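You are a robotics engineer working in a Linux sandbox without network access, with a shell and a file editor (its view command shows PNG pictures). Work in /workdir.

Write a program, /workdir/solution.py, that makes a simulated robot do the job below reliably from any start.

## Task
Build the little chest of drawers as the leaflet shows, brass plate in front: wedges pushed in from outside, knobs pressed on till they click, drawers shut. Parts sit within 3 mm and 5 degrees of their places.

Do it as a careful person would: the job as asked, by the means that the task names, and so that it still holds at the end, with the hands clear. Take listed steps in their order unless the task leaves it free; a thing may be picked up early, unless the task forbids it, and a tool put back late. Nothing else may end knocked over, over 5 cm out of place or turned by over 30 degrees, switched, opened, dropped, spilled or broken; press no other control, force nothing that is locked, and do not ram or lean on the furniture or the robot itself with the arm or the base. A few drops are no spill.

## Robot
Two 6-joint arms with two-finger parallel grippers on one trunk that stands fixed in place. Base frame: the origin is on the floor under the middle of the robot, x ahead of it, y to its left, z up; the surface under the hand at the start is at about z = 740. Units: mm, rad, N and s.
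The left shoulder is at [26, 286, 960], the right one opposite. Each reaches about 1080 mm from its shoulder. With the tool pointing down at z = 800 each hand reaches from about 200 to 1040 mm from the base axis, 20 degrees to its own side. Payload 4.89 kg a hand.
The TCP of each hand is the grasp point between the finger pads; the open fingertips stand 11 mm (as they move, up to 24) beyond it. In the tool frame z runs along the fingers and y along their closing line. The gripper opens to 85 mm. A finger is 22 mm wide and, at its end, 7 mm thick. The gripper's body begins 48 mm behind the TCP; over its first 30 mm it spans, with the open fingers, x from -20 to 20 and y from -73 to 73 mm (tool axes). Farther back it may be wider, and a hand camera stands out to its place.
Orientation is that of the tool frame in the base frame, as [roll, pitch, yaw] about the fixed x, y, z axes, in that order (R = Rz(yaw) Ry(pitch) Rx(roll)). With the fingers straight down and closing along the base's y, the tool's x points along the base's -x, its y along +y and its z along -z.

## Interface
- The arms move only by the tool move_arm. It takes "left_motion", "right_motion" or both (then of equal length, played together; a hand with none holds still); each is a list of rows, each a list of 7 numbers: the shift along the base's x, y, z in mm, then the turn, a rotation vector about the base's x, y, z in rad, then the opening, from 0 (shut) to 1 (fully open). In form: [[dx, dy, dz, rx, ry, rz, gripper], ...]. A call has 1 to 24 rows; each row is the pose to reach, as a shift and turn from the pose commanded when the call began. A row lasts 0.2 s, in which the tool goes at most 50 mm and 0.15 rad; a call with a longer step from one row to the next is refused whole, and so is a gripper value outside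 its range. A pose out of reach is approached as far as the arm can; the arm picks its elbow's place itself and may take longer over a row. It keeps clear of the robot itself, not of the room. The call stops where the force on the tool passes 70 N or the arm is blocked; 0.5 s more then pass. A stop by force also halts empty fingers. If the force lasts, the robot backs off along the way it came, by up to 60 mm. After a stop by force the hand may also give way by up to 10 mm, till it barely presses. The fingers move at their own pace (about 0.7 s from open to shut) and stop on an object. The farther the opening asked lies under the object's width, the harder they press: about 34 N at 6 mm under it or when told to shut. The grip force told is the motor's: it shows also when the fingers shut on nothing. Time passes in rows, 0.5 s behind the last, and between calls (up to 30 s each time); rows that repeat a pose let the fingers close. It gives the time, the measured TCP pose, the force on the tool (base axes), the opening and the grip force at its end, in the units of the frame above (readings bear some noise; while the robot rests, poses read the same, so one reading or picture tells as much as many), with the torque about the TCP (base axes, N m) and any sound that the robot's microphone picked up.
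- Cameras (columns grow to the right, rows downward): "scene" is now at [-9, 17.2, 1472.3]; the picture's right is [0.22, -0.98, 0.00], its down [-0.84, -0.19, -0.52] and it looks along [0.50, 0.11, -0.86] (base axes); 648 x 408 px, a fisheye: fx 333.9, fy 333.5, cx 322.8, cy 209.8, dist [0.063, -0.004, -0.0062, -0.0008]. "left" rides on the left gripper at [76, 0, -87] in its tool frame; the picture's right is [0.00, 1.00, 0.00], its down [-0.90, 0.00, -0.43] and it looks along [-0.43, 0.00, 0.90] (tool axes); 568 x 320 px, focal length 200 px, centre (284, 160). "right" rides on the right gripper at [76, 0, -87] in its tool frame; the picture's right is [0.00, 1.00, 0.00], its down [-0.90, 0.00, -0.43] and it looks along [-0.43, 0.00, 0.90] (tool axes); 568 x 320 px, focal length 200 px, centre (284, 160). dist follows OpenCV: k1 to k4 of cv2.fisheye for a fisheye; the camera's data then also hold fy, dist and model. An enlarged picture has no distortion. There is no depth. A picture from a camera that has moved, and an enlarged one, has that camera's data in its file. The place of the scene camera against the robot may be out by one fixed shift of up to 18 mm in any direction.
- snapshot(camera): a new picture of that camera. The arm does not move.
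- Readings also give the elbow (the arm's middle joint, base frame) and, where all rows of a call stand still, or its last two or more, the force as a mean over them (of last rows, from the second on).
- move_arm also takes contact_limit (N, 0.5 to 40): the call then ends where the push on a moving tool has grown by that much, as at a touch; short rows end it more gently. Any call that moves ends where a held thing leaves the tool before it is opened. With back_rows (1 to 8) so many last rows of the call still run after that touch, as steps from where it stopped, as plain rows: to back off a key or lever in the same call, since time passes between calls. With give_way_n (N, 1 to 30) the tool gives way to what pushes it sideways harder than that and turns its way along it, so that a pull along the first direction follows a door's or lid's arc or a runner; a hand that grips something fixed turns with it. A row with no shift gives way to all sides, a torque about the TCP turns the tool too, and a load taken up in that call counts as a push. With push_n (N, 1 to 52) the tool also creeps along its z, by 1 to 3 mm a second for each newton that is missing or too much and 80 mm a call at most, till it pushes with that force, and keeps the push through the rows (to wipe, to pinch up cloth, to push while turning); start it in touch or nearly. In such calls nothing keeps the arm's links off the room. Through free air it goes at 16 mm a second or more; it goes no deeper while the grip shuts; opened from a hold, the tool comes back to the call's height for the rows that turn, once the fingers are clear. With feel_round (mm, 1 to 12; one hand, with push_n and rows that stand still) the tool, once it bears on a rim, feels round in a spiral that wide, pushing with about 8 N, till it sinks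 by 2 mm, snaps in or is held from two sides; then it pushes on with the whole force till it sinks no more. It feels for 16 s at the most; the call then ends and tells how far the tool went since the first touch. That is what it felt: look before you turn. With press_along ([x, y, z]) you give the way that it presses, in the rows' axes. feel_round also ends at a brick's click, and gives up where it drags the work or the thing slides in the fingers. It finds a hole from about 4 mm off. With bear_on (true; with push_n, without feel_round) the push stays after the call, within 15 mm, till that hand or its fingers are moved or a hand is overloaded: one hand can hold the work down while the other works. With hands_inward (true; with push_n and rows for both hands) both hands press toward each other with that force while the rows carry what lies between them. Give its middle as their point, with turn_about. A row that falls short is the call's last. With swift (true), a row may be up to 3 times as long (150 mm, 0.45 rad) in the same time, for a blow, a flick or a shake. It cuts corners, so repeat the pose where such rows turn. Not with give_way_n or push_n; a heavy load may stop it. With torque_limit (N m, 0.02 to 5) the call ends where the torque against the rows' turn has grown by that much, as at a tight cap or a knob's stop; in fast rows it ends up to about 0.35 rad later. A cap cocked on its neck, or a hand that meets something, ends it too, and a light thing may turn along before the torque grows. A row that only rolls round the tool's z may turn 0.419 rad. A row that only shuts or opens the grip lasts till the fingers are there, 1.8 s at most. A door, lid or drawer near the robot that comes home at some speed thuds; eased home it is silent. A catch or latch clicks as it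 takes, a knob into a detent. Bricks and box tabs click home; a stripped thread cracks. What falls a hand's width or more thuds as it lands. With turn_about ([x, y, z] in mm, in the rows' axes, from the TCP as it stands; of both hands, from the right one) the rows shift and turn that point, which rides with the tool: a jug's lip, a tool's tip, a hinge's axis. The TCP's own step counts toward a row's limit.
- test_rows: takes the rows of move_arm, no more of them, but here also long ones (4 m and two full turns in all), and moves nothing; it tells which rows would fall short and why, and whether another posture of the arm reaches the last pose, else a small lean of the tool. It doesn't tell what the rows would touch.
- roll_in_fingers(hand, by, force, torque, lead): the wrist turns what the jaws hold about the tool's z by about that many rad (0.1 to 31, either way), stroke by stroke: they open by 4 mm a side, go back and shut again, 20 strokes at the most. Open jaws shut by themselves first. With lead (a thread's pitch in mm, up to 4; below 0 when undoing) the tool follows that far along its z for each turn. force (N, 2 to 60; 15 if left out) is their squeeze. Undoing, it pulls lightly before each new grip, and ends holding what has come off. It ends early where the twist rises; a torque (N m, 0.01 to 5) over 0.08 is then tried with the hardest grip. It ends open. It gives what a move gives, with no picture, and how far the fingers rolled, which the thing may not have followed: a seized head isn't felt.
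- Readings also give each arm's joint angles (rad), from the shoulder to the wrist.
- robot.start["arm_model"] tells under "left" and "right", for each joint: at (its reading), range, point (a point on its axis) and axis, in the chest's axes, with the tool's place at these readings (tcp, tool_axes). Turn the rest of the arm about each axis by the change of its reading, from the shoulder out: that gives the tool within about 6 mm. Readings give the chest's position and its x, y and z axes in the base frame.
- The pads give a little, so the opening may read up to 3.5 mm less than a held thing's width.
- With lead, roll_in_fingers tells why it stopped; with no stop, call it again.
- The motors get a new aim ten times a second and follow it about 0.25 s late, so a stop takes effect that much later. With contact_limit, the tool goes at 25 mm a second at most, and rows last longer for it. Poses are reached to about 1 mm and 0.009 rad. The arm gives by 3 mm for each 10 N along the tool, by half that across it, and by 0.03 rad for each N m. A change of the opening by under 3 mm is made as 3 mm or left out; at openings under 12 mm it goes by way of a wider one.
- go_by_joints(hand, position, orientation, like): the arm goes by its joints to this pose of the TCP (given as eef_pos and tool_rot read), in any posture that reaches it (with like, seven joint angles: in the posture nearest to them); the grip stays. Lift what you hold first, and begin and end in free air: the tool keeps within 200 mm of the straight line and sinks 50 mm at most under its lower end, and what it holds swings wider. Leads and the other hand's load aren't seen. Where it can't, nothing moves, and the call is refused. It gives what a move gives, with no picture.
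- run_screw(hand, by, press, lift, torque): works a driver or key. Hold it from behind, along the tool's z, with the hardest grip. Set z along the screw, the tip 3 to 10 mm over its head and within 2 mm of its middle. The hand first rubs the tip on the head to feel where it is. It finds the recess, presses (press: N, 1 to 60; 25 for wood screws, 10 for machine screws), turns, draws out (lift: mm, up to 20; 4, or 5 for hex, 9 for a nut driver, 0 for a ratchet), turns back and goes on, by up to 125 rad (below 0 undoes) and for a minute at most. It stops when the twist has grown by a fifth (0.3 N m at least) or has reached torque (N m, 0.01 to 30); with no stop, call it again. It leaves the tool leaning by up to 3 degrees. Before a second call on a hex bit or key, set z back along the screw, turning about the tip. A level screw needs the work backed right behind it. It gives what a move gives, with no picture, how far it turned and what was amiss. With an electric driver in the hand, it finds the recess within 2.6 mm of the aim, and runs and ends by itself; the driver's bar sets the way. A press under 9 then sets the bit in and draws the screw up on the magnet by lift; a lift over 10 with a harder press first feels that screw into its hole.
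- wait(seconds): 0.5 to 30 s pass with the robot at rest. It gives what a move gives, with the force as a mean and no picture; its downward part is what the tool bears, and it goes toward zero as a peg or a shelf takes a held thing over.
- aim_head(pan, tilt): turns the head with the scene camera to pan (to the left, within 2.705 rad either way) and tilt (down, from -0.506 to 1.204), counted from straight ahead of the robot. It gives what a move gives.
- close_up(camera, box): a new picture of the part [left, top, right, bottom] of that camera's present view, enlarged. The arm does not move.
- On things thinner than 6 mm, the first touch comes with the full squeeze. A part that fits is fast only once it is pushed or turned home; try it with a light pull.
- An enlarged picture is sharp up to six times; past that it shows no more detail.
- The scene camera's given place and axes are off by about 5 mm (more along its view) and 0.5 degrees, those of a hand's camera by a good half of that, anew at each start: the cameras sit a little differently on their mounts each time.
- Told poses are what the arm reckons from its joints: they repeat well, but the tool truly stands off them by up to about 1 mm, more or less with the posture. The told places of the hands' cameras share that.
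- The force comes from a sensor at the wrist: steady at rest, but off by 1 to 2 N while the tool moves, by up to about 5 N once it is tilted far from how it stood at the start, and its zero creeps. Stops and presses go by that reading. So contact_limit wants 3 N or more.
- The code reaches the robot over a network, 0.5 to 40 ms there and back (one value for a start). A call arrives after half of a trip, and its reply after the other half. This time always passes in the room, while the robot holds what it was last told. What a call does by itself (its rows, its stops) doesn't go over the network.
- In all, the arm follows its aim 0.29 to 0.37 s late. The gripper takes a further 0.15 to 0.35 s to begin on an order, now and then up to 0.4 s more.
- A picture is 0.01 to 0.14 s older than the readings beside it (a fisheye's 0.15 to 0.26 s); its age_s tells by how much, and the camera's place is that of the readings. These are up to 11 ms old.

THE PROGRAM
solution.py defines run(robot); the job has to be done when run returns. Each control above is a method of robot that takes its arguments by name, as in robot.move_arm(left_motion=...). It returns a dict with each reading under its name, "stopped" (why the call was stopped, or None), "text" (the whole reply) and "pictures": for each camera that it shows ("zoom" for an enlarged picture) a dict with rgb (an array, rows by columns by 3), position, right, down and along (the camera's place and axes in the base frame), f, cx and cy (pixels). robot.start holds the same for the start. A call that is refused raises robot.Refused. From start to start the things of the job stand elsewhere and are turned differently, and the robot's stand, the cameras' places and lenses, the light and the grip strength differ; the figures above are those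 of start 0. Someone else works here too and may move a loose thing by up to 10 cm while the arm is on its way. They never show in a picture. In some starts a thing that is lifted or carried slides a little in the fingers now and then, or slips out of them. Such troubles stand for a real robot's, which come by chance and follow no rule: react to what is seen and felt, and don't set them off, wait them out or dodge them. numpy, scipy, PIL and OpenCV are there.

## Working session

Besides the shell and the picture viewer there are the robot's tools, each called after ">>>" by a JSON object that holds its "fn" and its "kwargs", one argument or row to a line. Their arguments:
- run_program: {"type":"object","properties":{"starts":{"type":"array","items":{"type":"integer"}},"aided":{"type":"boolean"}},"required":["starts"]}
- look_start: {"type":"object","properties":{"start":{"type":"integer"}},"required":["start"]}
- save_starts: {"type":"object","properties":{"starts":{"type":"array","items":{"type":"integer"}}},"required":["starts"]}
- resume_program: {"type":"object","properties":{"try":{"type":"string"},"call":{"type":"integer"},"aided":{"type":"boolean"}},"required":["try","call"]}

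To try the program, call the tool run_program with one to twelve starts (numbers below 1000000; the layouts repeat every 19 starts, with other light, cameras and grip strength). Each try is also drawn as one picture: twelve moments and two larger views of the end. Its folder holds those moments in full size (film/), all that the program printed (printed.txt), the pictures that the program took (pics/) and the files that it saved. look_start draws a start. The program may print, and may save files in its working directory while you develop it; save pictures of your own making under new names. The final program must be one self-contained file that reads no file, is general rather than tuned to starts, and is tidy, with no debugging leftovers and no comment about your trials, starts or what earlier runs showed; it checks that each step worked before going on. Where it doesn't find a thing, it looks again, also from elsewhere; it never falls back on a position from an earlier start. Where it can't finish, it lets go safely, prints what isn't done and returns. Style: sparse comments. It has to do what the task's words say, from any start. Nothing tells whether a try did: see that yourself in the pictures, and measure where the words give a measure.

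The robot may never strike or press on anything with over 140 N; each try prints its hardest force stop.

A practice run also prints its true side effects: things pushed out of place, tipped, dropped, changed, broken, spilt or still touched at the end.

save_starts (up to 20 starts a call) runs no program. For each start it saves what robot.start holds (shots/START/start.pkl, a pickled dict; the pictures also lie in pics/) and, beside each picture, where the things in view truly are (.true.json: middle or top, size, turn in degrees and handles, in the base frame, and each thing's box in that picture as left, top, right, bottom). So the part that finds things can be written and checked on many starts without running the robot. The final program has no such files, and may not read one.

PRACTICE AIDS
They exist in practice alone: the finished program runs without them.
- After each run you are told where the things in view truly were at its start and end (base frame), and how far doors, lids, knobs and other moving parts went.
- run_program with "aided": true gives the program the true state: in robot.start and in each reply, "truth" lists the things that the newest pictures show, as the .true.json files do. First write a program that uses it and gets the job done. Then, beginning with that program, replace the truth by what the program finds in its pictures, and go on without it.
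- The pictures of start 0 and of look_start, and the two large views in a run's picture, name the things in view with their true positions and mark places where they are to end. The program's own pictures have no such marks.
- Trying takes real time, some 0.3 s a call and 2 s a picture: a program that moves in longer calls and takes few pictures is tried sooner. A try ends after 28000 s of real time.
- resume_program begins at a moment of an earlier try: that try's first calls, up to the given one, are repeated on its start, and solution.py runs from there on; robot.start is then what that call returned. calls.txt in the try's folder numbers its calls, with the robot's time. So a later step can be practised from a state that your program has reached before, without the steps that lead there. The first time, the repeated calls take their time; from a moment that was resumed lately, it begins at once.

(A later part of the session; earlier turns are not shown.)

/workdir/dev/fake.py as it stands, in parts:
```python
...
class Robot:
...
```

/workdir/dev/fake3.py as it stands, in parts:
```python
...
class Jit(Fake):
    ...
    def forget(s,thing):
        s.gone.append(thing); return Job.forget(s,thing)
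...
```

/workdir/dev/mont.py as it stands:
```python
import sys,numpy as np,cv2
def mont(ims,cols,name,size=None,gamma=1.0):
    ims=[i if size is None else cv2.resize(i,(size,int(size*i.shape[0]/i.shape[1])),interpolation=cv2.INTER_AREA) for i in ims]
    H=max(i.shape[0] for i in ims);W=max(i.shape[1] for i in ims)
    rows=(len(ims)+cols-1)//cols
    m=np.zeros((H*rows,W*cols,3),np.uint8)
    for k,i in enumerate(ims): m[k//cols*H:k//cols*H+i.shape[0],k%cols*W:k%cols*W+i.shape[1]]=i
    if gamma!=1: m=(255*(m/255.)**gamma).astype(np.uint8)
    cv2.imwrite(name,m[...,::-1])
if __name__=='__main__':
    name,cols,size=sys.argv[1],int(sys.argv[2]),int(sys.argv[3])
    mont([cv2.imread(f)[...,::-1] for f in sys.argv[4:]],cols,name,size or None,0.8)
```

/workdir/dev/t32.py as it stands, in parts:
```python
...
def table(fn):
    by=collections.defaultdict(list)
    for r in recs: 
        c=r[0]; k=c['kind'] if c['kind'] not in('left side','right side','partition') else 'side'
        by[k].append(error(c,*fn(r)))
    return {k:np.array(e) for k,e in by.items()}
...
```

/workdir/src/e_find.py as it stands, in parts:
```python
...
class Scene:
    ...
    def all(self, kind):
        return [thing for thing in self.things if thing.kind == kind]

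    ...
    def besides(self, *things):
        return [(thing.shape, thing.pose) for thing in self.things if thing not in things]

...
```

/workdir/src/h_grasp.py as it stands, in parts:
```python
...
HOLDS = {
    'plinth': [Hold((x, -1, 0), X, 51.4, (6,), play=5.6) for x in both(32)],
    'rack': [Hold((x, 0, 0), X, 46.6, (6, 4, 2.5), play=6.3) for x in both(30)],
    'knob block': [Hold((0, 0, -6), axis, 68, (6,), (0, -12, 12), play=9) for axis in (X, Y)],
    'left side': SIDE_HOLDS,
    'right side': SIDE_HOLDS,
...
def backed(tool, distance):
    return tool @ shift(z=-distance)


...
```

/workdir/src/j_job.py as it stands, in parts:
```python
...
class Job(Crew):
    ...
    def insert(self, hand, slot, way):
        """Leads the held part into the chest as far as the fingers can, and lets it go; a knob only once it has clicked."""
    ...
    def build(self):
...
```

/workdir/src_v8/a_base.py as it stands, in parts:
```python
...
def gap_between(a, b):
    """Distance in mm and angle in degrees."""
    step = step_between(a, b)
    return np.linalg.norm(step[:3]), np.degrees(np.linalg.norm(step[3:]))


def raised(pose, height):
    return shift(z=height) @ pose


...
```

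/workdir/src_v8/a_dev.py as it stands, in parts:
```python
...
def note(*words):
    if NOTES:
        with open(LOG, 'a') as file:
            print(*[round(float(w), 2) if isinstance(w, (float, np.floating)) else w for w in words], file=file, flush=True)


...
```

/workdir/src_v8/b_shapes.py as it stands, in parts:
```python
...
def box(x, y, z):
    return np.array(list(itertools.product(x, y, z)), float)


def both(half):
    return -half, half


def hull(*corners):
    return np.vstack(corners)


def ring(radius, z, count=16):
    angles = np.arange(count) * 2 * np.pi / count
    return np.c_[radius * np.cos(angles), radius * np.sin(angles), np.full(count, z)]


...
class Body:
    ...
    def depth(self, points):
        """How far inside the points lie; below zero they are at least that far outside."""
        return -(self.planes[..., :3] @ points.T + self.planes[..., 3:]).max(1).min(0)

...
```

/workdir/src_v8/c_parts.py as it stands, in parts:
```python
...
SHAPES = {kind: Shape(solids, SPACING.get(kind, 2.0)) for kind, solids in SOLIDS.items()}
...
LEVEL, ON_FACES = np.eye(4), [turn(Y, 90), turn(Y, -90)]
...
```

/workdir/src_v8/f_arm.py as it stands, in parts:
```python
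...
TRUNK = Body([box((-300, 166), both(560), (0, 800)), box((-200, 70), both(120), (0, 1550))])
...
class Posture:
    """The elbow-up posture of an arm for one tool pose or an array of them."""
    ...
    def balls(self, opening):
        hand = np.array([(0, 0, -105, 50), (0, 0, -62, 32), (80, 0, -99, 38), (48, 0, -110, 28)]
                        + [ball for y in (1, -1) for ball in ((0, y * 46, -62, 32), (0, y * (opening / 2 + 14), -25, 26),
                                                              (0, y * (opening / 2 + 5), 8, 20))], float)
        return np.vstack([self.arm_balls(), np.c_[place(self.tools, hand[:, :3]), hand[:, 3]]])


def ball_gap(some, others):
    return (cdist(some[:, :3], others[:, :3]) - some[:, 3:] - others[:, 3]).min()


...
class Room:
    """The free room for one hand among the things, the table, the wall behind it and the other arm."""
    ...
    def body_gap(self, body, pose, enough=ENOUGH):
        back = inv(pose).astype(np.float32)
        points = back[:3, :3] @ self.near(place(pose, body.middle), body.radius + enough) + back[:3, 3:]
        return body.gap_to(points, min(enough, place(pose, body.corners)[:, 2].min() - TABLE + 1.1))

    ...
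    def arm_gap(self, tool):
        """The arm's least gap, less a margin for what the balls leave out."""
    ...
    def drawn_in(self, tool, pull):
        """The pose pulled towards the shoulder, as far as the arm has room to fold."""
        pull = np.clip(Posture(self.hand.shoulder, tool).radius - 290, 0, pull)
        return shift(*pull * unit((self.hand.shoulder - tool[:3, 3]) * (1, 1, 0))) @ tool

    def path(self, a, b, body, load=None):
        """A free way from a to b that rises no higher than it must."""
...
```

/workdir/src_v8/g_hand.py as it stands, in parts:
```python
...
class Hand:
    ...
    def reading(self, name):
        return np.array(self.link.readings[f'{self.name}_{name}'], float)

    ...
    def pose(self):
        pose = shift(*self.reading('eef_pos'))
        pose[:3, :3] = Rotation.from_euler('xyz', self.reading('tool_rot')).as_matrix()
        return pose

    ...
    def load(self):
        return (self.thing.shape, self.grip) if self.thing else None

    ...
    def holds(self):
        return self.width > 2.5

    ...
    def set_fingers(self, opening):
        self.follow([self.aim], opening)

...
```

View /workdir/pics/m.png

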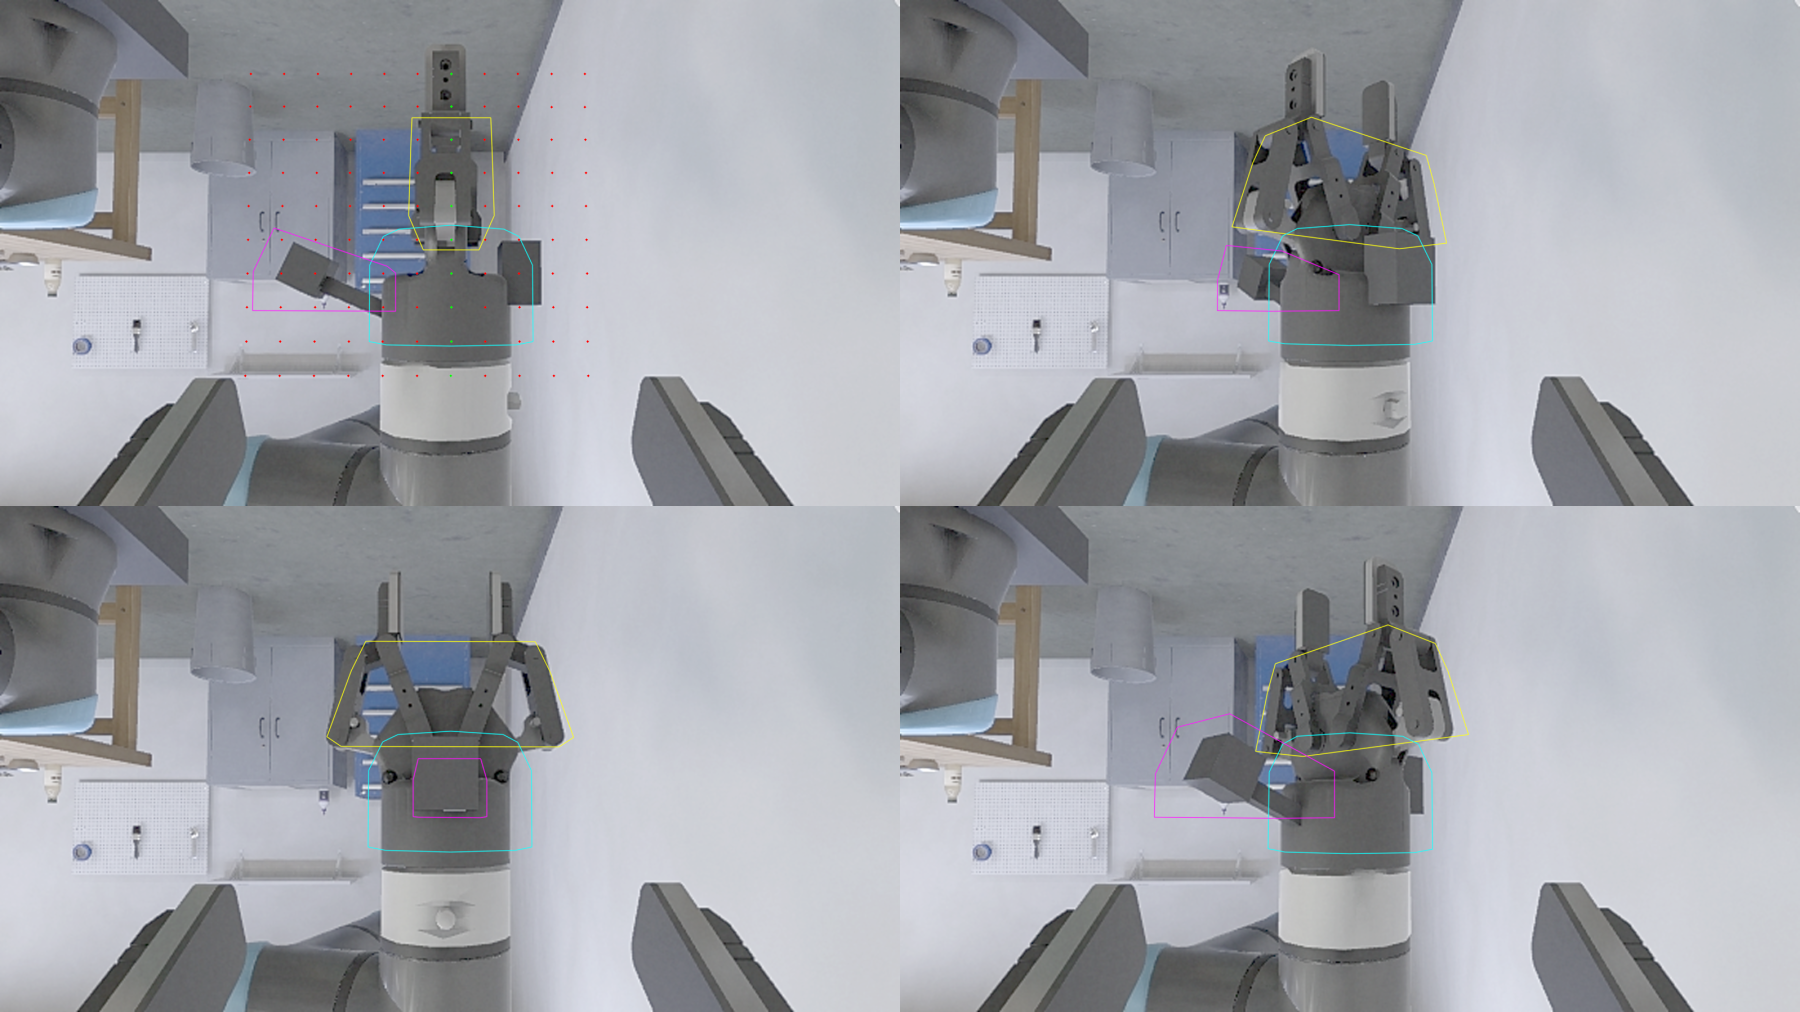

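```bash
cd /workdir; cp -r src src_v9; cat src/e_find.py | sed -n 1,175p; cat /tmp/j1.txt | grep -v "is built. | cpu [0-9]* | steady- 0 | \[\]"; wc -l /tmp/j1.txt; pgrep -af fake
```

```text
# ---------------------------------------------------------------- finding

# Per colour: middle and spread of log(red/green), log(blue/green) against the table's, and the range of brightness.
TINTS = {'green': ((0.0, 0.0), (0.08, 0.12), (-1.2, 0.6)), 'dark': ((0.49, -0.08), (0.1, 0.12), (-1.5, -0.05)),
         'red': ((0.7, -0.26), (0.1, 0.14), (-1.4, 0.5)), 'pale': ((0.28, -0.05), (0.09, 0.12), (-0.6, 1.2)),
         'blond': ((0.35, -0.16), (0.08, 0.1), (-0.7, 0.8)), 'white': ((0.24, 0.06), (0.12, 0.14), (-0.3, 1.5)),
         'black': ((0.3, 0.0), (0.3, 0.3), (-9.0, -1.0))}
WOOD = ('dark', 'red', 'pale', 'blond')


def tint_of(rgb):
    red, green, blue = np.log(cv2.GaussianBlur(rgb.astype(np.float32), (0, 0), 1.0) + 6).transpose(2, 0, 1)
    return np.dstack([red - green, blue - green, green])


def table_tint(rgb):
    tints = tint_of(rgb)[::3, ::3].reshape(-1, 3)
    tints = tints[(tints[:, 1] < 0.1) & (tints[:, 2] > 3)]
    return np.median(tints[tints[:, 0] < np.percentile(tints[:, 0], 3) + 0.08], axis=0)


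class Colours(dict):
    """For each colour, how well each pixel of a view has it."""

    def __init__(self, view, reference):
        super().__init__()
        self.tints = tint_of(view.rgb) - reference.astype(np.float32)

    def __missing__(self, name):
        if isinstance(name, tuple):
            self[name] = np.max([self[one] for one in name], axis=0)
        else:
            middle, spread, (least, most) = TINTS[name]
            off = (((self.tints[..., :2] - np.float32(middle)) / np.float32(spread)) ** 2).sum(2)
            self[name] = 1 / (1 + (off / 2.5) ** 2) * ((self.tints[..., 2] > least) & (self.tints[..., 2] < most))
        return self[name]


def outline(view, shape, pose, size, origin=(0, 0), scale=1.0):
    mask = np.zeros(size, np.uint8)
    for solid in shape.solids:
        corners = ((view.project(place(pose, solid)) - origin) * scale - 0.5).clip(-5000, 5000)
        cv2.fillConvexPoly(mask, cv2.convexHull(np.rint(corners * 16).astype(np.int32)), 1, shift=4)
    return mask


def patches(view, mask, shape, rests, period):
    """Poses at which the shape's outline fits a patch of the mask, with their scores, best first."""
    rows, columns = np.nonzero(mask[::3, ::3] > 0.5)
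    found = []
    for rest in rests:
        height = place(rest, shape.middle)[2]
        spots = view.on_plane(np.c_[columns, rows] * 3.0, height)
        cells, counts = np.unique(np.round(spots[:, :2] / (1.2 * shape.radius)), axis=0, return_counts=True)
        for cell, count in sorted(zip(cells, counts), key=lambda pair: -pair[1])[:70]:
            spot = np.r_[cell * 1.2 * shape.radius, height]
            scale = min(20 * view.pixel_size(spot) / shape.radius, 1.5)
            if count * (3 * scale) ** 2 < 25 or np.hypot(*spot[:2]) > 1300:
                continue
            centre = view.project(spot)
            warp = np.c_[np.eye(2) * 2 * scale, 96 - (centre - 0.5) * 2 * scale - 0.5]
            patch = cv2.resize(cv2.warpAffine(mask, warp, (192, 192)), (96, 96), interpolation=cv2.INTER_AREA)
            spectrum, best = fft.rfft2(patch), []
            for heading in range(0, period, 12):
                pose = shift(*spot[:2]) @ turn(Z, heading) @ rest
                inside = outline(view, shape, pose, (60, 60), centre - 30 / scale, scale).astype(np.float32)
                around = cv2.dilate(inside, np.ones((5, 5))) - inside
                stencil = inside / max(inside.sum(), 1) - 0.7 * around / max(around.sum(), 1)
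                _, score, _, at = cv2.minMaxLoc(fft.irfft2(spectrum * fft.rfft2(stencil, (96, 96)).conj())[:37, :37])
                best.append((score, shift(*(view.on_plane(centre + (np.array(at) - 18) / scale, height) - spot)) @ pose))
            found += [one for i, one in enumerate(best) if best[i - 1][0] <= one[0] > best[(i + 1) % len(best)][0]]
    distinct = []
    for score, pose in sorted(found, key=lambda one: -one[0])[:80]:
        gaps = (gap_between(pose, other) for _, other in distinct)
        if score > 0.3 and not any(distance < 0.3 * shape.radius and angle < 20 for distance, angle in gaps):
            distinct.append((score, pose))
    return distinct


class Table:
    """The table top as a rectangle; its frame has x along the front edge and y away from the robot."""

    def __init__(self, view):
        mask = cv2.morphologyEx((view.colours['green'] > 0.5).astype(np.uint8), cv2.MORPH_OPEN, np.ones((7, 7)))
        edges = cv2.findContours(mask, cv2.RETR_EXTERNAL, cv2.CHAIN_APPROX_SIMPLE)[0]
        edge = np.vstack([one for one in edges if cv2.contourArea(one) > 0.03 * mask.sum()])
        corners = view.on_plane(cv2.convexHull(edge)[:, 0], TABLE)
        heading = cv2.minAreaRect(corners[:, :2].astype(np.float32))[2]
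        self.pose = shift(z=TABLE) @ turn(Z, wrapped(heading + 112, 90) - 112)
        local = place(inv(self.pose), corners)[:, :2]
        self.low, self.high = local.min(0), local.max(0)

    def margin(self, points):
        """How far inside the table's edges the points lie."""
        local = place(inv(self.pose), points)[..., :2]
        return np.minimum(local - self.low, self.high - local).min(-1)

    def in_view(self, view):
        corners = place(self.pose, box(*np.c_[self.low, self.high], (0,)))
        steps = np.linspace(0, 1, 60)[:, None, None, None]
        points = (corners * steps + corners[:, None] * (1 - steps)).reshape(-1, 3)
        points = points[(points - view.eye) @ view.pose[:3, 2] > 30]
        mask = np.zeros(view.size[::-1], np.uint8)
        if len(points):
            cv2.fillConvexPoly(mask, cv2.convexHull(view.project(points).astype(np.int32)), 1)
        return mask


class Thing:
    """Its pixel tells where the head saw it. It is sure once a hand has seen it there, and stays once moved aside."""

    def __init__(self, kind, pose, shape=None):
        self.kind, self.pose, self.shape = kind, pose, shape or SHAPES[kind]
        self.pixel, self.sure, self.stays = None, False, False

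    @property
    def middle(self):
        return place(self.pose, self.shape.middle)

    @property
    def spins(self):
        """Whether it looks the same however it is turned about the vertical."""
        return self.kind == 'knob' and abs(self.pose[2, 2]) > 0.9

    def rockings(self):
        """Its pose, or two look-alike ones in which a wedge or a knob may lie there, the likelier one first."""
        if self.kind == 'wedge' and self.pose[2, 2] < 0.9:
            return [shift(*self.middle[:2]) @ resting(self.shape, turn(Z, heading_of(self.pose[:3, 0]))), self.pose]
        if self.kind != 'knob' or self.spins:
            return [self.pose]
        axis, pitch = unit(np.cross(self.pose[:3, 2], Z)), np.degrees(np.arcsin(self.pose[2, 2]))
        lowest = place(self.pose, self.shape.corners)[:, 2].min()
        level = lowest if lowest > TABLE + 10 else TABLE
        return [shift(*self.middle[:2]) @ resting(self.shape, turn(axis, angle) @ self.pose, level)
                for angle in sorted((-pitch, 13 - pitch), key=abs)]


class Scene:
    """What is known of the table and the things on it."""

    def __init__(self, table=None):
        self.table, self.things = table, []
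        self.wanted = collections.Counter(['leaflet', 'plinth', 'rack', 'knob block'] + [kind for kind, _, _ in PLACES])
        self.built, self.mirages = [(SHAPES['plinth'], LEVEL)], []
        self.chest_shape = SHAPES['plinth']

    def all(self, kind):
        return [thing for thing in self.things if thing.kind == kind]

    def missing(self, kind):
        return self.wanted[kind] - len(self.all(kind))

    def besides(self, *things):
        return [(thing.shape, thing.pose) for thing in self.things if thing not in things]

    def add(self, thing):
        self.things.append(thing)
        self.wanted[thing.kind] += 1

    def remove(self, thing):
        self.things.remove(thing)
        self.wanted[thing.kind] -= 1

    def seats(self, kind):
        return [holder.pose @ seat for holder in self.things for rider, seat in SEATS.get(holder.kind, []) if rider == kind]

    def in_seat(self, kind, pose):
        return any(gap_between(seat, pose)[0] < 10 for seat in self.seats(kind))

    def riders(self, thing):
        """The parts that stand in the thing, if it is the rack or the block."""
        return [part for kind, seat in SEATS.get(thing.kind, []) for part in self.all(kind)
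                if gap_between(part.pose, thing.pose @ seat)[0] < 10]

204 Not done: wedge, wedge, shelf, shelf, drawer, draw | cpu 105 | steady- 0 | ['no free way for the right hand', 'no free way for the left hand', 'no free way for the right hand']
239 The chest is built. | cpu 44 | steady- 0 | ['there is no room for the cover']
242 Not done: cover, wedge, wedge, shelf, shelf, drawe | cpu 14 | steady- 0 | ['no free way for the right hand', 'no free way for the right hand', 'there is no room for the cover']
51 /tmp/j1.txt
```

```bash
cd /workdir; cat dev/fake.py dev/fake3.py dev/plan.py
```

```text
# kinematic stand-in: exact moves, perfect vision
import sys,os
sys.path.insert(0,os.path.dirname(__file__))
import lib
from lib import *
lib.show=lambda *a:None
VERB=os.environ.get('V')
LOG=[]
def quiet(*w):
    if VERB or (isinstance(w[0],str) and any(k in w[0] for k in ('NO STEADY','rearr','SETBACK','site'))): print('   ',*[round(float(x),2) if isinstance(x,(float,np.floating)) else x for x in w],flush=True)
    if w[0]=='take': LOG.append(f'{w[1][:5]}:{w[2][0]}{w[3]:.1f}')
    if w[0]=='  watch': LOG.append(f'w{w[1]}')
    if w[0]=='  steady': LOG.append(f's{w[3]:.0f}')
    if w[0]=='  pushed': LOG.append(f'p{w[1][0]}')
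lib.note=quiet
lib.checkpoint=lambda job:LOG.append('|')
class Robot:
    class Refused(Exception): pass
    def __init__(s,n):
        s.start=pickle.load(open(f'/workdir/shots/{n}/start.pkl','rb')); s.r={k:v for k,v in s.start.items() if k!='pictures'}; s.rows=0; s.calls=0
    def wait(s,seconds): return dict(s.r,text='',stopped=None)
    def move_arm(s,left_motion=None,right_motion=None,**o):
        n='left' if left_motion else 'right'; rows=np.array(left_motion or right_motion); hand=[h for h in s.job.hands if h.name==n][0]
        assert len(rows)<=24
        prev=np.eye(4)
        for r in rows:
            p=moved(np.eye(4),r[:6]); d,a=gap_between(prev,p); prev=p
            if d>50 or rad(a)>.15: raise s.Refused(f'step {d} {a}')
        s.rows+=len(rows); s.calls+=1
        P=moved(hand.aim,rows[-1,:6]); text=''
        fn=sys._getframe(3).f_code.co_name,sys._getframe(4).f_code.co_name
        if 'contact_limit' in o and fn[1]=='steady': P=raised(P,7)
        if 'contact_limit' in o and fn[1]=='feel_in' and len(rows)>1 and np.allclose(rows[-1],rows[-2]) and abs(rows[-1,2])>.9*np.linalg.norm(rows[-1,:3]): P=raised(P,1.5)
        if 'contact_limit' in o and fn[1]=='press':
            P=moved(hand.aim,rows[-1,:6]*(1.5 if hand.thing else 3)/12); text='heard: snap' if hand.thing else ''
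        w=rows[-1,6]*85
        if hand.hold is not None and w<hand.hold.width and (hand.thing or fn[1]=='grasp'): w=hand.hold.width
        s.r[n+'_eef_pos']=P[:3,3].tolist(); s.r[n+'_tool_rot']=Rotation.from_matrix(P[:3,:3]).as_euler('xyz').tolist(); s.r[n+'_grip_width']=w
        return dict(s.r,text=text,stopped='as much as was asked' if 'contact_limit' in o and gap_between(P,moved(hand.aim,rows[-1,:6]))[0]>.1 else None)
class Fake(Job):
    def overview(s):
        s.park_both()
        if s.scene.table is None:
            table,things,off=pickle.load(open(f'/workdir/data/scene{s.n}.pkl','rb'))
            s.scene.table=table; table.pose=shift(*off[:2])@table.pose; s.scene.things=[Thing(k,shift(*off)@p) for k,p in things]
            s.scene.clutter=lambda v:np.zeros((0,3))
        return []
    def calibrate(s,hand):
        s.make_way(hand); k=0
        for aside,tilt,distance in ((0,5,290),(-95,15,230),(0,30,220),(95,15,230)):
            tool=s.viewpoint(hand,s.chest.middle,heading_of(s.chest.middle-hand.shoulder)+aside,tilt,distance)
            if tool is not None: s.travel(hand,tool); k+=1
        LOG.append(f'cal{k}'); hand.lens=LEVEL
    def inspect(s,hand,thing): thing.sure=True; LOG.append("i") if sys._getframe(1).f_code.co_name=="confirm" else None
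    def measure(s,hand,thing,*a): return True
    def hunt(s): pass
    def sighted_hole(s,hand,slot,tool):
        room,guess=s.room(hand),s.chest.pose@slot
        ok=[h for h in (-12,0,30) if room.gap(raised(tool,h),hand.body)>4 and len(edge_slopes(hand.imagined(raised(tool,h)),HOLE_RIM,guess,[(hand.thing.shape,raised(tool,h)@hand.grip)]))>42]
        LOG.append(f'h{ok}'); return slot
    def look_in_chest(s,*a): pass
if __name__=='__main__':
  for n in map(int,sys.argv[1:]):
    t=time.time(); LOG.clear(); r=Robot(n); j=r.job=Fake(r); j.n=n
    print('=====',n); j.build(); print(' '.join(LOG)); print('rows',r.rows,'calls',r.calls,'cpu',round(time.time()-t),flush=True)
# kinematic runs on jittered layouts
import sys,os,io,contextlib
sys.path.insert(0,os.path.dirname(__file__))
from fake import *
import fake
def jittered(seed):
    rng=np.random.default_rng(seed); n=seed%19
    table,things,off=pickle.load(open(f'/workdir/data/scene{n}.pkl','rb'))
    stand=shift(*rng.uniform(-35,35,2))@shift(*off)
    table.pose=shift(*stand[:2,3])@table.pose
    sc=Scene(table); sc.things=[Thing(k,stand@p) for k,p in things]
    riders=[r for t in sc.things for r in sc.riders(t)]
    for t in sc.things:
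        if t in riders or t.kind=='leaflet': continue
        home=t.pose; own=[t]+sc.riders(t)
        pts=np.vstack([place(o.pose,o.shape.cloud[::3]) for o in sc.things if o not in own])[:,:2]
        for _ in range(60):
            ang=rng.uniform(-180,180) if t.kind in('plinth','shelf','wedge','knob') else rng.uniform(-14,14)
            m=shift(*place(home,t.shape.middle)[:2]); p=shift(*rng.uniform(-28,28,2))@m@turn(Z,ang)@inv(m)@home
            if table.margin(place(p,t.shape.corners)).min()>20 and cdist(place(p,t.shape.cloud[::5])[:,:2],pts).min()>14:
                sc.move(t,p); break
    return sc
class Jit(Fake):
    def overview(s):
        s.park_both()
        if s.scene.table is None:
            s.scene=jittered(s.seed); s.scene.clutter=lambda v:np.zeros((0,3)); s.gone=[]
        s.scene.things+=s.gone; s.gone.clear()
        return []
    def forget(s,thing):
        s.gone.append(thing); return Job.forget(s,thing)
if __name__=='__main__':
  for seed in map(int,sys.argv[1:]):
    t=time.time(); LOG.clear(); r=Robot(seed%19); j=r.job=Jit(r); j.seed=seed
    out=io.StringIO()
    with contextlib.redirect_stdout(out): j.build()
    text=out.getvalue()
    if os.environ.get('ALL'): print(text,' '.join(LOG))
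    print(seed,text.strip().split('\n')[-1][:50],'| cpu',round(time.time()-t),'| steady-',text.count('NO STEADY'),'|',[l[9:] for l in text.split('\n') if l.startswith('Setback')][:3],flush=True)
import sys,os; sys.path.insert(0,os.path.dirname(__file__))
from fake3 import *
def draw(sc,title,extra=()):
    im=np.full((500,600,3),255,np.uint8); f=lambda p:np.c_[330-p[:,1]*.4,490-p[:,0]*.4].astype(np.int32)
    cv2.polylines(im,[cv2.convexHull(f(place(sc.table.pose,box(*np.c_[sc.table.low,sc.table.high],(0,)))))],True,(0,120,0))
    for y in (286,-286): cv2.circle(im,tuple(map(int,f(np.array([[26,y]]))[0])),8,(0,0,0))
    for t in sc.things:
        cv2.fillConvexPoly(im,cv2.convexHull(f(place(t.pose,t.shape.corners))),(200,200,200) if t.kind in('leaflet','rack','knob block') else (90,140,220) if t.kind!='plinth' else (40,40,120))
    for p in extra: cv2.polylines(im,[cv2.convexHull(f(place(p,SHAPES['plinth'].corners)))],True,(255,0,0))
    cv2.putText(im,title,(5,20),0,.6,(0,0,0),1); return im
if __name__=='__main__':
    ims=[]
    for seed in map(int,sys.argv[1:]):
        r=Robot(seed%19); j=r.job=Jit(r); j.seed=seed; j.overview()
        site,way=best_site(j.scene,j.hands); ims.append(draw(j.scene,f'{seed} {[t.kind for t in way]}',[site]))
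    while len(ims)%3: ims.append(ims[0]*0)
    cv2.imwrite('pics/m.png',np.vstack([np.hstack(ims[i:i+3]) for i in range(0,len(ims),3)]))
```

```bash
cd /workdir; pkill -f fake3.py; (timeout 1500 python3 dev/fake.py $(seq 0 18) > /tmp/before.txt 2>&1 &) ; sleep 8; python3 - <<'EOF'
import sys; sys.path.insert(0,'dev'); from sub import sub
sub('f_', """              hull(ring(40, -78, 8), ring(48, -95, 8), ring(48, -140, 8)),
""", """              hull(ring(40, -78, 8), ring(48, -95, 8), ring(48, -140, 8)), box((-55, -30), both(18), (-120, -82)),
""")
sub('f_', "solids[3:]", "solids[4:]")
sub('e_', "self.built, self.mirages = [(SHAPES['plinth'], LEVEL)], []", "self.built, self.mirages, self.snags = [(SHAPES['plinth'], LEVEL)], [], []")
sub('h_', """            pick_costs[(picks.tools""", """            pick_costs += sum(3 * (np.abs(picks.tools - snag) < SAME_GRIP).all((-2, -1)) for snag in scene.snags)
            pick_costs[(picks.tools""")
sub('h_', """FIRM = 12.0
""", """FIRM = 12.0
SAME_GRIP = np.array([0.25, 0.25, 0.25, 12.0])  # by how much the columns of two tool poses may differ
""")
sub('i_', """        if gap_between(hand.pose, tool)[0] > 2.5:
            hand.mishaps[thing.kind] += 1
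            raise self.forget(thing)
        # Shutting on nothing would drive the fingertips into the table.
        hand.set_fingers(max(hold.width - 7, 0))
        note('  width', hand.width, hand.reading('ft_force'))
        if not hand.holds() or not -4.5 < hand.width - hold.width < 3.5:
            hand.set_fingers(hold.opening)
            hand.mishaps[thing.kind] += 1
            raise self.forget(thing)
""", """        arrived = gap_between(hand.pose, tool)[0] < 2.5
        if arrived:
            hand.set_fingers(max(hold.width - 7, 0))  # shutting on nothing would drive the fingertips into the table
        note('  width', hand.width, hand.reading('ft_force'))
        if not (arrived and hand.holds() and -4.5 < hand.width - hold.width < 3.5):
            hand.set_fingers(hold.opening)
            self.scene.snags.append(tool)
            hand.mishaps[thing.kind] += 1
            raise self.forget(thing)
""")
EOF
grep -n "solids\[" src/*.py; timeout 1500 python3 dev/fake.py $(seq 0 18) > /tmp/after.txt 2>&1 & sleep 560; wc -l /tmp/before.txt /tmp/after.txt
```

```text
src/f_arm.py:33:    return Body(gripper(opening, opening).solids[4:])
   97 /tmp/before.txt
   94 /tmp/after.txt
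  191 total
```

```bash
cd /workdir; sleep 45; diff <(grep -v '^rows\|site' /tmp/before.txt) <(grep -v '^rows\|site' /tmp/after.txt) | cut -c1-700; grep -c built /tmp/before.txt /tmp/after.txt
```

```text
11c11
<       rearrange wedge inf 0.71 2.11
---
>       rearrange wedge inf 0.71 2.24
13c13
< cal4 cal4 i i plint:l0.2 | left :l0.7 w15 | right:l0.4 w16 | parti:l0.5 w16 | back:l3.2 w28 | cover:l0.3 w20 | wedge:l0.7 w19 s20 p10 w31 | wedge:r2.1 wedge:r0.8 w30 s20 p10 w45 | shelf:l1.2 w13 p42 w2 | shelf:l1.3 w17 p42 w3 | drawe:l0.4 w14 p42 w1 | drawe:l0.4 w15 p42 w1 | drawe:l0.5 w10 p42 w3 | drawe:r0.5 w13 p42 w5 | knob:r2.3 w10 s0 h[-12, 30] | knob:r2.3 w10 s0 h[-12, 30] | knob:r2.4 w12 s20 h[-12, 30] | knob:r2.4 w13 s0 h[-12, 30]
---
> cal4 cal4 i i plint:l0.2 | left :l0.7 w15 | right:l0.4 w16 | parti:l0.5 w16 | back:l3.2 w28 | cover:l0.3 w20 | wedge:l0.7 w19 s20 p10 w31 | wedge:r2.2 wedge:r0.8 w30 s20 p10 w45 | shelf:l1.2 w13 p42 w2 | shelf:l1.3 w17 p42 w3 | drawe:l0.4 w14 p42 w1 | drawe:l0.4 w15 p42 w1 | drawe:l0.5 w10 p42 w3 | drawe:r0.5 w13 p42 w5 | knob:r2.3 w10 s0 h[-12, 30] | knob:r2.3 w10 s0 h[-12, 30] | knob:r2.4 w12 s20 h[-12, 30] | knob:r2.4 w13 s0 h[-12, 30]
15c15
<       rearrange wedge 5.57 0.98 2.72
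---
>       rearrange wedge 5.57 0.98 3.39
19c19
< cal4 cal4 i i i drawe:l0.2 plint:r0.4 | left :l0.5 w20 | right:l0.3 w25 | parti:l0.3 w22 | back:l0.9 w5 | cover:l0.3 w12 | wedge:r2.7 wedge:l1.1 w23 s20 p10 w38 | wedge:l1.6 wedge:r0.7 w27 s20 p10 w36 | shelf:l1.3 w12 p42 w2 | shelf:r1.4 w11 p42 w2 | drawe:l0.4 w20 p42 w1 | drawe:l0.4 w24 p42 w1 | drawe:l0.4 w12 p42 w3 | drawe:l0.4 w17 p42 w3 | knob :r0.6 knob:r2.3 w7 s20 h[-12, 0, 30] | knob:r2.4 w8 s0 h[-12, 30] | knob:r2.4 w8 s20 h[-12, 30] | knob:l2.4 w12 s0 h[-12, 30]
---
> cal4 cal4 i i i drawe:l0.2 plint:r0.4 | left :l0.5 w20 | right:l0.3 w25 | parti:l0.3 w22 | back:l0.9 w5 | cover:l0.3 w12 | wedge:r3.4 wedge:l1.0 w23 s20 p10 w38 | wedge:l1.6 wedge:r0.7 w27 s20 p10 w36 | shelf:l1.3 w12 p42 w2 | shelf:r1.4 w11 p42 w2 | drawe:l0.4 w20 p42 w1 | drawe:l0.4 w24 p42 w1 | drawe:l0.4 w12 p42 w3 | drawe:l0.4 w17 p42 w3 | knob :r0.6 knob:r2.3 w7 s20 h[-12, 0, 30] | knob:r2.4 w8 s0 h[-12, 30] | knob:r2.4 w8 s20 h[-12, 30] | knob:l2.4 w12 s0 h[-12, 30]
58,59d57
< The chest is built.
< cal4 cal4 i i plint:l0.9 | left :l0.6 w13 | right:l0.3 w12 | parti:l0.3 w13 | back:l1.7 w19 | cover:l0.2 w18 | wedge:l0.6 w19 s20 p10 w28 | wedge:l1.1 w7 s20 p10 w46 | shelf:l1.3 w11 p42 w3 | shelf:r1.5 w11 p42 w7 | drawe:l0.7 w12 p42 w2 | drawe:l0.4 w12 p42 w2 | drawe:l0.4 w11 p42 w4 | drawe:r0.5 w13 p42 w5 | knob:r2.2 w11 s0 h[-12, 30] | knob:r2.4 w12 s0 h[-12, 30] | knob:r2.4 w13 s0 h[-12, 30] | knob:r2.4 w16 s0 h[-12, 30]
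/tmp/before.txt:16
/tmp/after.txt:15
```

```bash
cd /workdir; sleep 100; diff <(grep -v '^rows\|site' /tmp/before.txt) <(grep -v '^rows\|site' /tmp/after.txt) | cut -c1-200 | tail -8; grep -c built /tmp/before.txt /tmp/after.txt; (ALL=1 timeout 400 python3 dev/fake3.py 204 > /tmp/a.txt 2>&1 &); ALL=1 timeout 300 python3 dev/fake3.py 242 | cut -c1-300 | head -30; timeout 100 python3 dev/plan.py 204 242 239; sleep 60; cat /tmp/a.txt | cut -c1-300 | head -40
```

```text
19c19
< cal4 cal4 i i i drawe:l0.2 plint:r0.4 | left :l0.5 w20 | right:l0.3 w25 | parti:l0.3 w22 | back:l0.9 w5 | cover:l0.3 w12 | wedge:r2.7 wedge:l1.1 w23 s20 p10 w38 | wedge:l1.6 wedge:r0.7 w27 s20 p10 w
---
> cal4 cal4 i i i drawe:l0.2 plint:r0.4 | left :l0.5 w20 | right:l0.3 w25 | parti:l0.3 w22 | back:l0.9 w5 | cover:l0.3 w12 | wedge:r3.4 wedge:l1.0 w23 s20 p10 w38 | wedge:l1.6 wedge:r0.7 w27 s20 p10 w
66,68d65
< The chest is built.
< cal4 cal4 i i plint:l0.4 | left :l0.9 w17 | right:l0.6 w20 | parti:l0.6 w16 | rack:l2.9 back:l2.0 w2 | cover:l0.3 w11 | wedge:l1.0 w20 s20 p10 w36 | wedge:r1.3 w24 s20 p10 w34 | shelf:l1.3 w12 p42 w
< ===== 18
/tmp/before.txt:18
/tmp/after.txt:17
    site 6.15 []
    site at [500.  68. 758.] -93.57
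Setback: no free way for the right hand
    SETBACK at call 88 Failed no free way for the right hand | path:176 < travel:59 < grasp:296 < take:320 < fetch:49 < mount:216
Setback: no free way for the right hand
    SETBACK at call 89 Failed no free way for the right hand | path:176 < travel:59 < grasp:296 < take:320 < fetch:49 < mount:216
Setback: there is no room for the cover
    SETBACK at call 89 Failed there is no room for the cover | free_spots:381 < laid_out:387 < other_poses:393 < rearrange:407 < ease:441 < <genexpr>:448 < eased_plan:448 < fetch:43 < mount:216
Setback: there is no room for the cover
    SETBACK at call 89 Failed there is no room for the cover | free_spots:381 < laid_out:387 < other_poses:393 < rearrange:407 < ease:441 < <genexpr>:448 < eased_plan:448 < fetch:43 < mount:216
Setback: there is no room for the cover
    SETBACK at call 89 Failed there is no room for the cover | free_spots:381 < laid_out:387 < other_poses:393 < rearrange:407 < ease:441 < <genexpr>:448 < eased_plan:448 < fetch:43 < mount:216
Setback: there is no room for the cover
    SETBACK at call 89 Failed there is no room for the cover | free_spots:381 < laid_out:387 < other_poses:393 < rearrange:407 < ease:441 < <genexpr>:448 < eased_plan:448 < fetch:43 < mount:216
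Setback: there is no room for the cover
    SETBACK at call 89 Failed there is no room for the cover | free_spots:381 < laid_out:387 < other_poses:393 < rearrange:407 < ease:441 < <genexpr>:448 < eased_plan:448 < fetch:43 < mount:216
Setback: there is no room for the cover
    SETBACK at call 89 Failed there is no room for the cover | free_spots:381 < laid_out:387 < other_poses:393 < rearrange:407 < ease:441 < <genexpr>:448 < eased_plan:448 < fetch:43 < mount:216
Not done: cover, wedge, wedge, shelf, shelf, drawer, drawer, drawer, drawer, knob, knob, knob, knob
 cal4 cal4 i i i i plint:r0.2 | left :l0.2 w17 | right:l0.2 w17 | parti:l0.2 w16 | back:l0.4 w16 | cover:r2.7 | cover:r4.7 | | | | | |
242 Not done: cover, wedge, wedge, shelf, shelf, drawe | cpu 31 | steady- 0 | ['no free way for the right hand', 'no free way for the right hand', 'there is no room for the cover']
    site 6.33 []
    site 6.15 []
    site 7.04 ['cover']
```

View /workdir/pics/m.png

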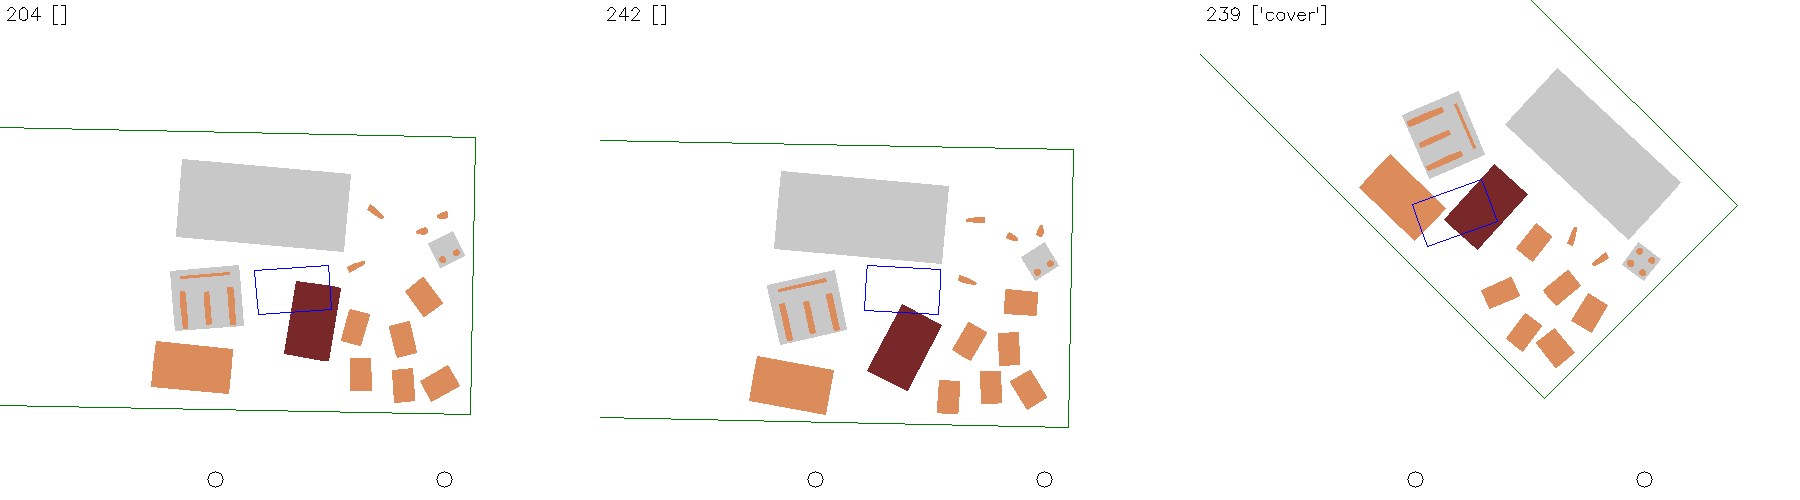

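```bash
cd /workdir; cat /tmp/a.txt | cut -c1-300 | head -40; cat > /tmp/t.py <<'EOF'
import sys,os; sys.path.insert(0,'/workdir/dev')
from fake3 import *
import lib
for n in range(19):
    table,things,off=pickle.load(open(f'/workdir/data/scene{n}.pkl','rb'))
    print(n,[(p[:2,3]+off[:2]).round().tolist() for k,p in things if k=='cover'],end=' ')
print()
seed=242
r=Robot(seed%19); j=r.job=Jit(r); j.seed=seed
orig=Room.path
def path(s,a,b,body,load=None):
    try: return orig(s,a,b,body,load)
    except Failed:
        print('a',a[:3,3],'b',b[:3,3],b[:3,2],b[:3,0])
        for h in (0,30,60,100,150,210,280):
          for pull in (0,90,200):
            t=s.drawn_in(raised(b,h),pull); P=Posture(s.hand.shoulder,t); balls=P.balls(42)
            print(h,pull,t[:3,3],P.possible,round(P.spare),'other',round(ball_gap(balls,s.other_arm)),'trunk',round(-(TRUNK.depth(balls[11:,:3])+balls[11:,3]).max()),'body',round(s.body_gap(body,t)))
        cover=j.scene.all('cover')[0]; print(cover.pose)
        L=j.hands[0]; hold=HOLDS['cover'][0]
        for g in hold.grips[::3]:
            t=cover.pose@g; P=Posture(L.shoulder,t)
            if P.tilt<45:
                room=Room(L,j.scene.table,j.scene.besides())
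                print(round(float(P.tilt)),t[:3,2],P.possible,round(P.radius),round(P.spare),round(P.roll),np.round([room.arm_gap(x) for x in (t,backed(t,45),raised(t,70))]))
        sys.exit()
Room.path=path
j.build()
EOF
timeout 300 python3 /tmp/t.py
```

```text
    site 6.33 []
    site at [500.  92. 758.] -86.07
Setback: no free way for the right hand
    SETBACK at call 104 Failed no free way for the right hand | path:176 < travel:59 < grasp:296 < take:320 < fetch:49 < mount:216
Setback: no free way for the left hand
    SETBACK at call 107 Failed no free way for the left hand | path:176 < travel:59 < grasp:296 < take:320 < fetch:49 < mount:216
Setback: no free way for the right hand
    SETBACK at call 107 Failed no free way for the right hand | path:176 < travel:59 < grasp:296 < take:320 < fetch:49 < mount:216
      rearrange wedge 4.56 2.58 5.14
      rearrange wedge 4.56 2.6 5.26
Setback: no free way for the left hand
    SETBACK at call 107 Failed no free way for the left hand | path:176 < travel:59 < grasp:296 < take:320 < fetch:49 < mount:216
      rearrange wedge 5.67 4.58 8.9
      rearrange wedge 5.67 4.6 9.14
Setback: no free way for the right hand
    SETBACK at call 107 Failed no free way for the right hand | path:176 < travel:59 < grasp:296 < take:320 < fetch:49 < mount:216
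      rearrange wedge 6.56 4.58 9.14
      rearrange wedge 6.56 4.6 9.26
Setback: no free way for the left hand
    SETBACK at call 107 Failed no free way for the left hand | path:176 < travel:59 < grasp:296 < take:320 < fetch:49 < mount:216
      rearrange wedge 7.67 6.58 12.9
      rearrange wedge 7.67 6.6 13.14
Setback: no free way for the right hand
    SETBACK at call 107 Failed no free way for the right hand | path:176 < travel:59 < grasp:296 < take:320 < fetch:49 < mount:216
      rearrange wedge 8.56 6.58 13.14
      rearrange wedge 8.56 6.6 13.26
Setback: no free way for the left hand
    SETBACK at call 107 Failed no free way for the left hand | path:176 < travel:59 < grasp:296 < take:320 < fetch:49 < mount:216
Not done: wedge, wedge, shelf, shelf, drawer, drawer, drawer, drawer, knob, knob, knob, knob
 cal4 cal4 i i i i plint:l0.2 | left :l0.2 w18 | right:l0.2 w18 | parti:l0.2 w16 | back:l0.4 w17 | cover:r0.3 w26 | wedge:r2.7 | wedge:l3.6 | wedge:r4.7 | wedge:l5.6 | wedge:r6.7 | wedge:l7.6 | wedge:r8.7 | wedge:l9.6
204 Not done: wedge, wedge, shelf, shelf, drawer, draw | cpu 119 | steady- 0 | ['no free way for the right hand', 'no free way for the left hand', 'no free way for the right hand']
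0 [[312.0, 260.0]] 1 [[864.0, 417.0]] 2 [[803.0, 494.0]] 3 [[799.0, 414.0]] 4 [[734.0, 340.0]] 5 [[763.0, 282.0]] 6 [[777.0, 223.0]] 7 [[780.0, 237.0]] 8 [[759.0, 339.0]] 9 [[769.0, 439.0]] 10 [[785.0, 338.0]] 11 [[756.0, 358.0]] 12 [[678.0, 128.0]] 13 [[804.0, 351.0]] 14 [[298.0, 313.0]] 15 [[824.0, 502.0]] 16 [[812.0, 343.0]] 17 [[655.0, 199.0]] 18 [[460.0, 295.0]] 
    site 6.15 []
    site at [500.  68. 758.] -93.57
a [ 360. -450. 1100.] b [346.51  57.4  944.95] [ 0.47 -0.17 -0.87] [-0.81  0.3  -0.5 ]
0 0 [346.51  57.4  944.95] True 349 other 40 trunk 49 body 20
0 90 [300.21 -19.78 944.95] True 431 other 59 trunk 2 body 20
0 200 [ 243.63 -114.11  944.95] True 525 other 129 trunk -31 body 20
30 0 [346.51  57.4  974.95] True 337 other 28 trunk 49 body 20
30 90 [300.21 -19.78 974.95] True 416 other 53 trunk 2 body 20
30 200 [ 243.63 -114.11  974.95] True 506 other 129 trunk -31 body 20
60 0 [ 346.51   57.4  1004.95] True 323 other 11 trunk 49 body 20
60 90 [ 300.21  -19.78 1004.95] True 400 other 46 trunk 2 body 20
60 200 [ 243.63 -114.11 1004.95] True 485 other 130 trunk -31 body 20
100 0 [ 346.51   57.4  1044.95] True 302 other -3 trunk 49 body 20
100 90 [ 300.21  -19.78 1044.95] True 375 other 40 trunk 2 body 20
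100 200 [ 243.63 -114.11 1044.95] True 455 other 130 trunk -31 body 20
150 0 [ 346.51   57.4  1094.95] True 273 other -12 trunk 49 body 20
150 90 [ 300.21  -19.78 1094.95] True 342 other 29 trunk 2 body 20
150 200 [ 243.63 -114.11 1094.95] True 415 other 124 trunk -31 body 20
210 0 [ 346.51   57.4  1154.95] True 235 other -33 trunk 49 body 20
210 90 [ 300.21  -19.78 1154.95] True 298 other 32 trunk 2 body 20
210 200 [ 243.63 -114.11 1154.95] True 364 other 132 trunk -31 body 20
280 0 [ 346.51   57.4  1224.95] True 185 other 7 trunk 49 body 20
280 90 [ 300.21  -19.78 1224.95] True 244 other 52 trunk 2 body 20
280 200 [ 243.63 -114.11 1224.95] True 302 other 149 trunk -31 body 20
[[  0.18  -0.98   0.   262.08]
 [  0.98   0.18   0.   346.82]
 [  0.     0.     1.   739.93]
 [  0.     0.     0.     1.  ]]
40 [ 0.12  0.63 -0.77] False 292 653 -111 [-inf  16.  24.]
35 [ 0.1   0.56 -0.82] False 280 667 -105 [-inf  17.  31.]
30 [ 0.09  0.49 -0.87] False 268 680 -99 [-inf  18.  33.]
25 [ 0.08  0.42 -0.91] False 256 692 -93 [-inf -inf -inf]
20 [ 0.06  0.34 -0.94] False 245 703 -87 [-inf -inf -inf]
15 [ 0.05  0.25 -0.97] False 235 712 -81 [-inf -inf -inf]
10 [ 0.03  0.17 -0.98] False 227 719 -74 [-inf -inf -inf]
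5 [ 0.02  0.09 -1.  ] False 220 723 -68 [-inf -inf -inf]
0 [ 0.  0. -1.] False 215 725 -61 [-inf -inf -inf]
5 [-0.02 -0.09 -1.  ] False 212 725 -54 [-inf -inf -inf]
10 [-0.03 -0.17 -0.98] False 212 722 -48 [-inf -inf -inf]
15 [-0.05 -0.25 -0.97] False 214 718 -42 [-inf -inf -inf]
20 [-0.06 -0.34 -0.94] False 218 711 -37 [-inf -inf -inf]
25 [-0.08 -0.42 -0.91] False 224 704 -32 [-inf -inf  35.]
30 [-0.09 -0.49 -0.87] False 231 695 -27 [-inf -inf  33.]
35 [-0.1  -0.56 -0.82] False 239 685 -24 [-inf  22.  31.]
40 [-0.12 -0.63 -0.77] False 248 674 -20 [-inf  23.  30.]
40 [ 0.12  0.63 -0.77] False 292 653 69 [-inf  16.  29.]
35 [ 0.1   0.56 -0.82] False 280 667 75 [-inf  17.  31.]
30 [ 0.09  0.49 -0.87] False 268 680 81 [-inf  18.  33.]
25 [ 0.08  0.42 -0.91] False 256 692 87 [-inf -inf -inf]
20 [ 0.06  0.34 -0.94] False 245 703 93 [-inf -inf -inf]
15 [ 0.05  0.25 -0.97] False 235 712 99 [-inf -inf -inf]
10 [ 0.03  0.17 -0.98] False 227 719 106 [-inf -inf -inf]
5 [ 0.02  0.09 -1.  ] False 220 723 112 [-inf -inf -inf]
0 [ 0.  0. -1.] False 215 725 119 [-inf -inf -inf]
5 [-0.02 -0.09 -1.  ] False 212 725 126 [-inf -inf -inf]
10 [-0.03 -0.17 -0.98] False 212 722 132 [-inf -inf -inf]
15 [-0.05 -0.25 -0.97] False 214 718 138 [-inf -inf -inf]
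20 [-0.06 -0.34 -0.94] False 218 711 143 [-inf -inf -inf]
25 [-0.08 -0.42 -0.91] False 224 704 148 [-inf -inf  35.]
30 [-0.09 -0.49 -0.87] False 231 695 153 [-inf -inf  33.]
35 [-0.1  -0.56 -0.82] False 239 685 156 [-inf  22.  31.]
40 [-0.12 -0.63 -0.77] False 248 674 160 [-inf  23.  30.]
```

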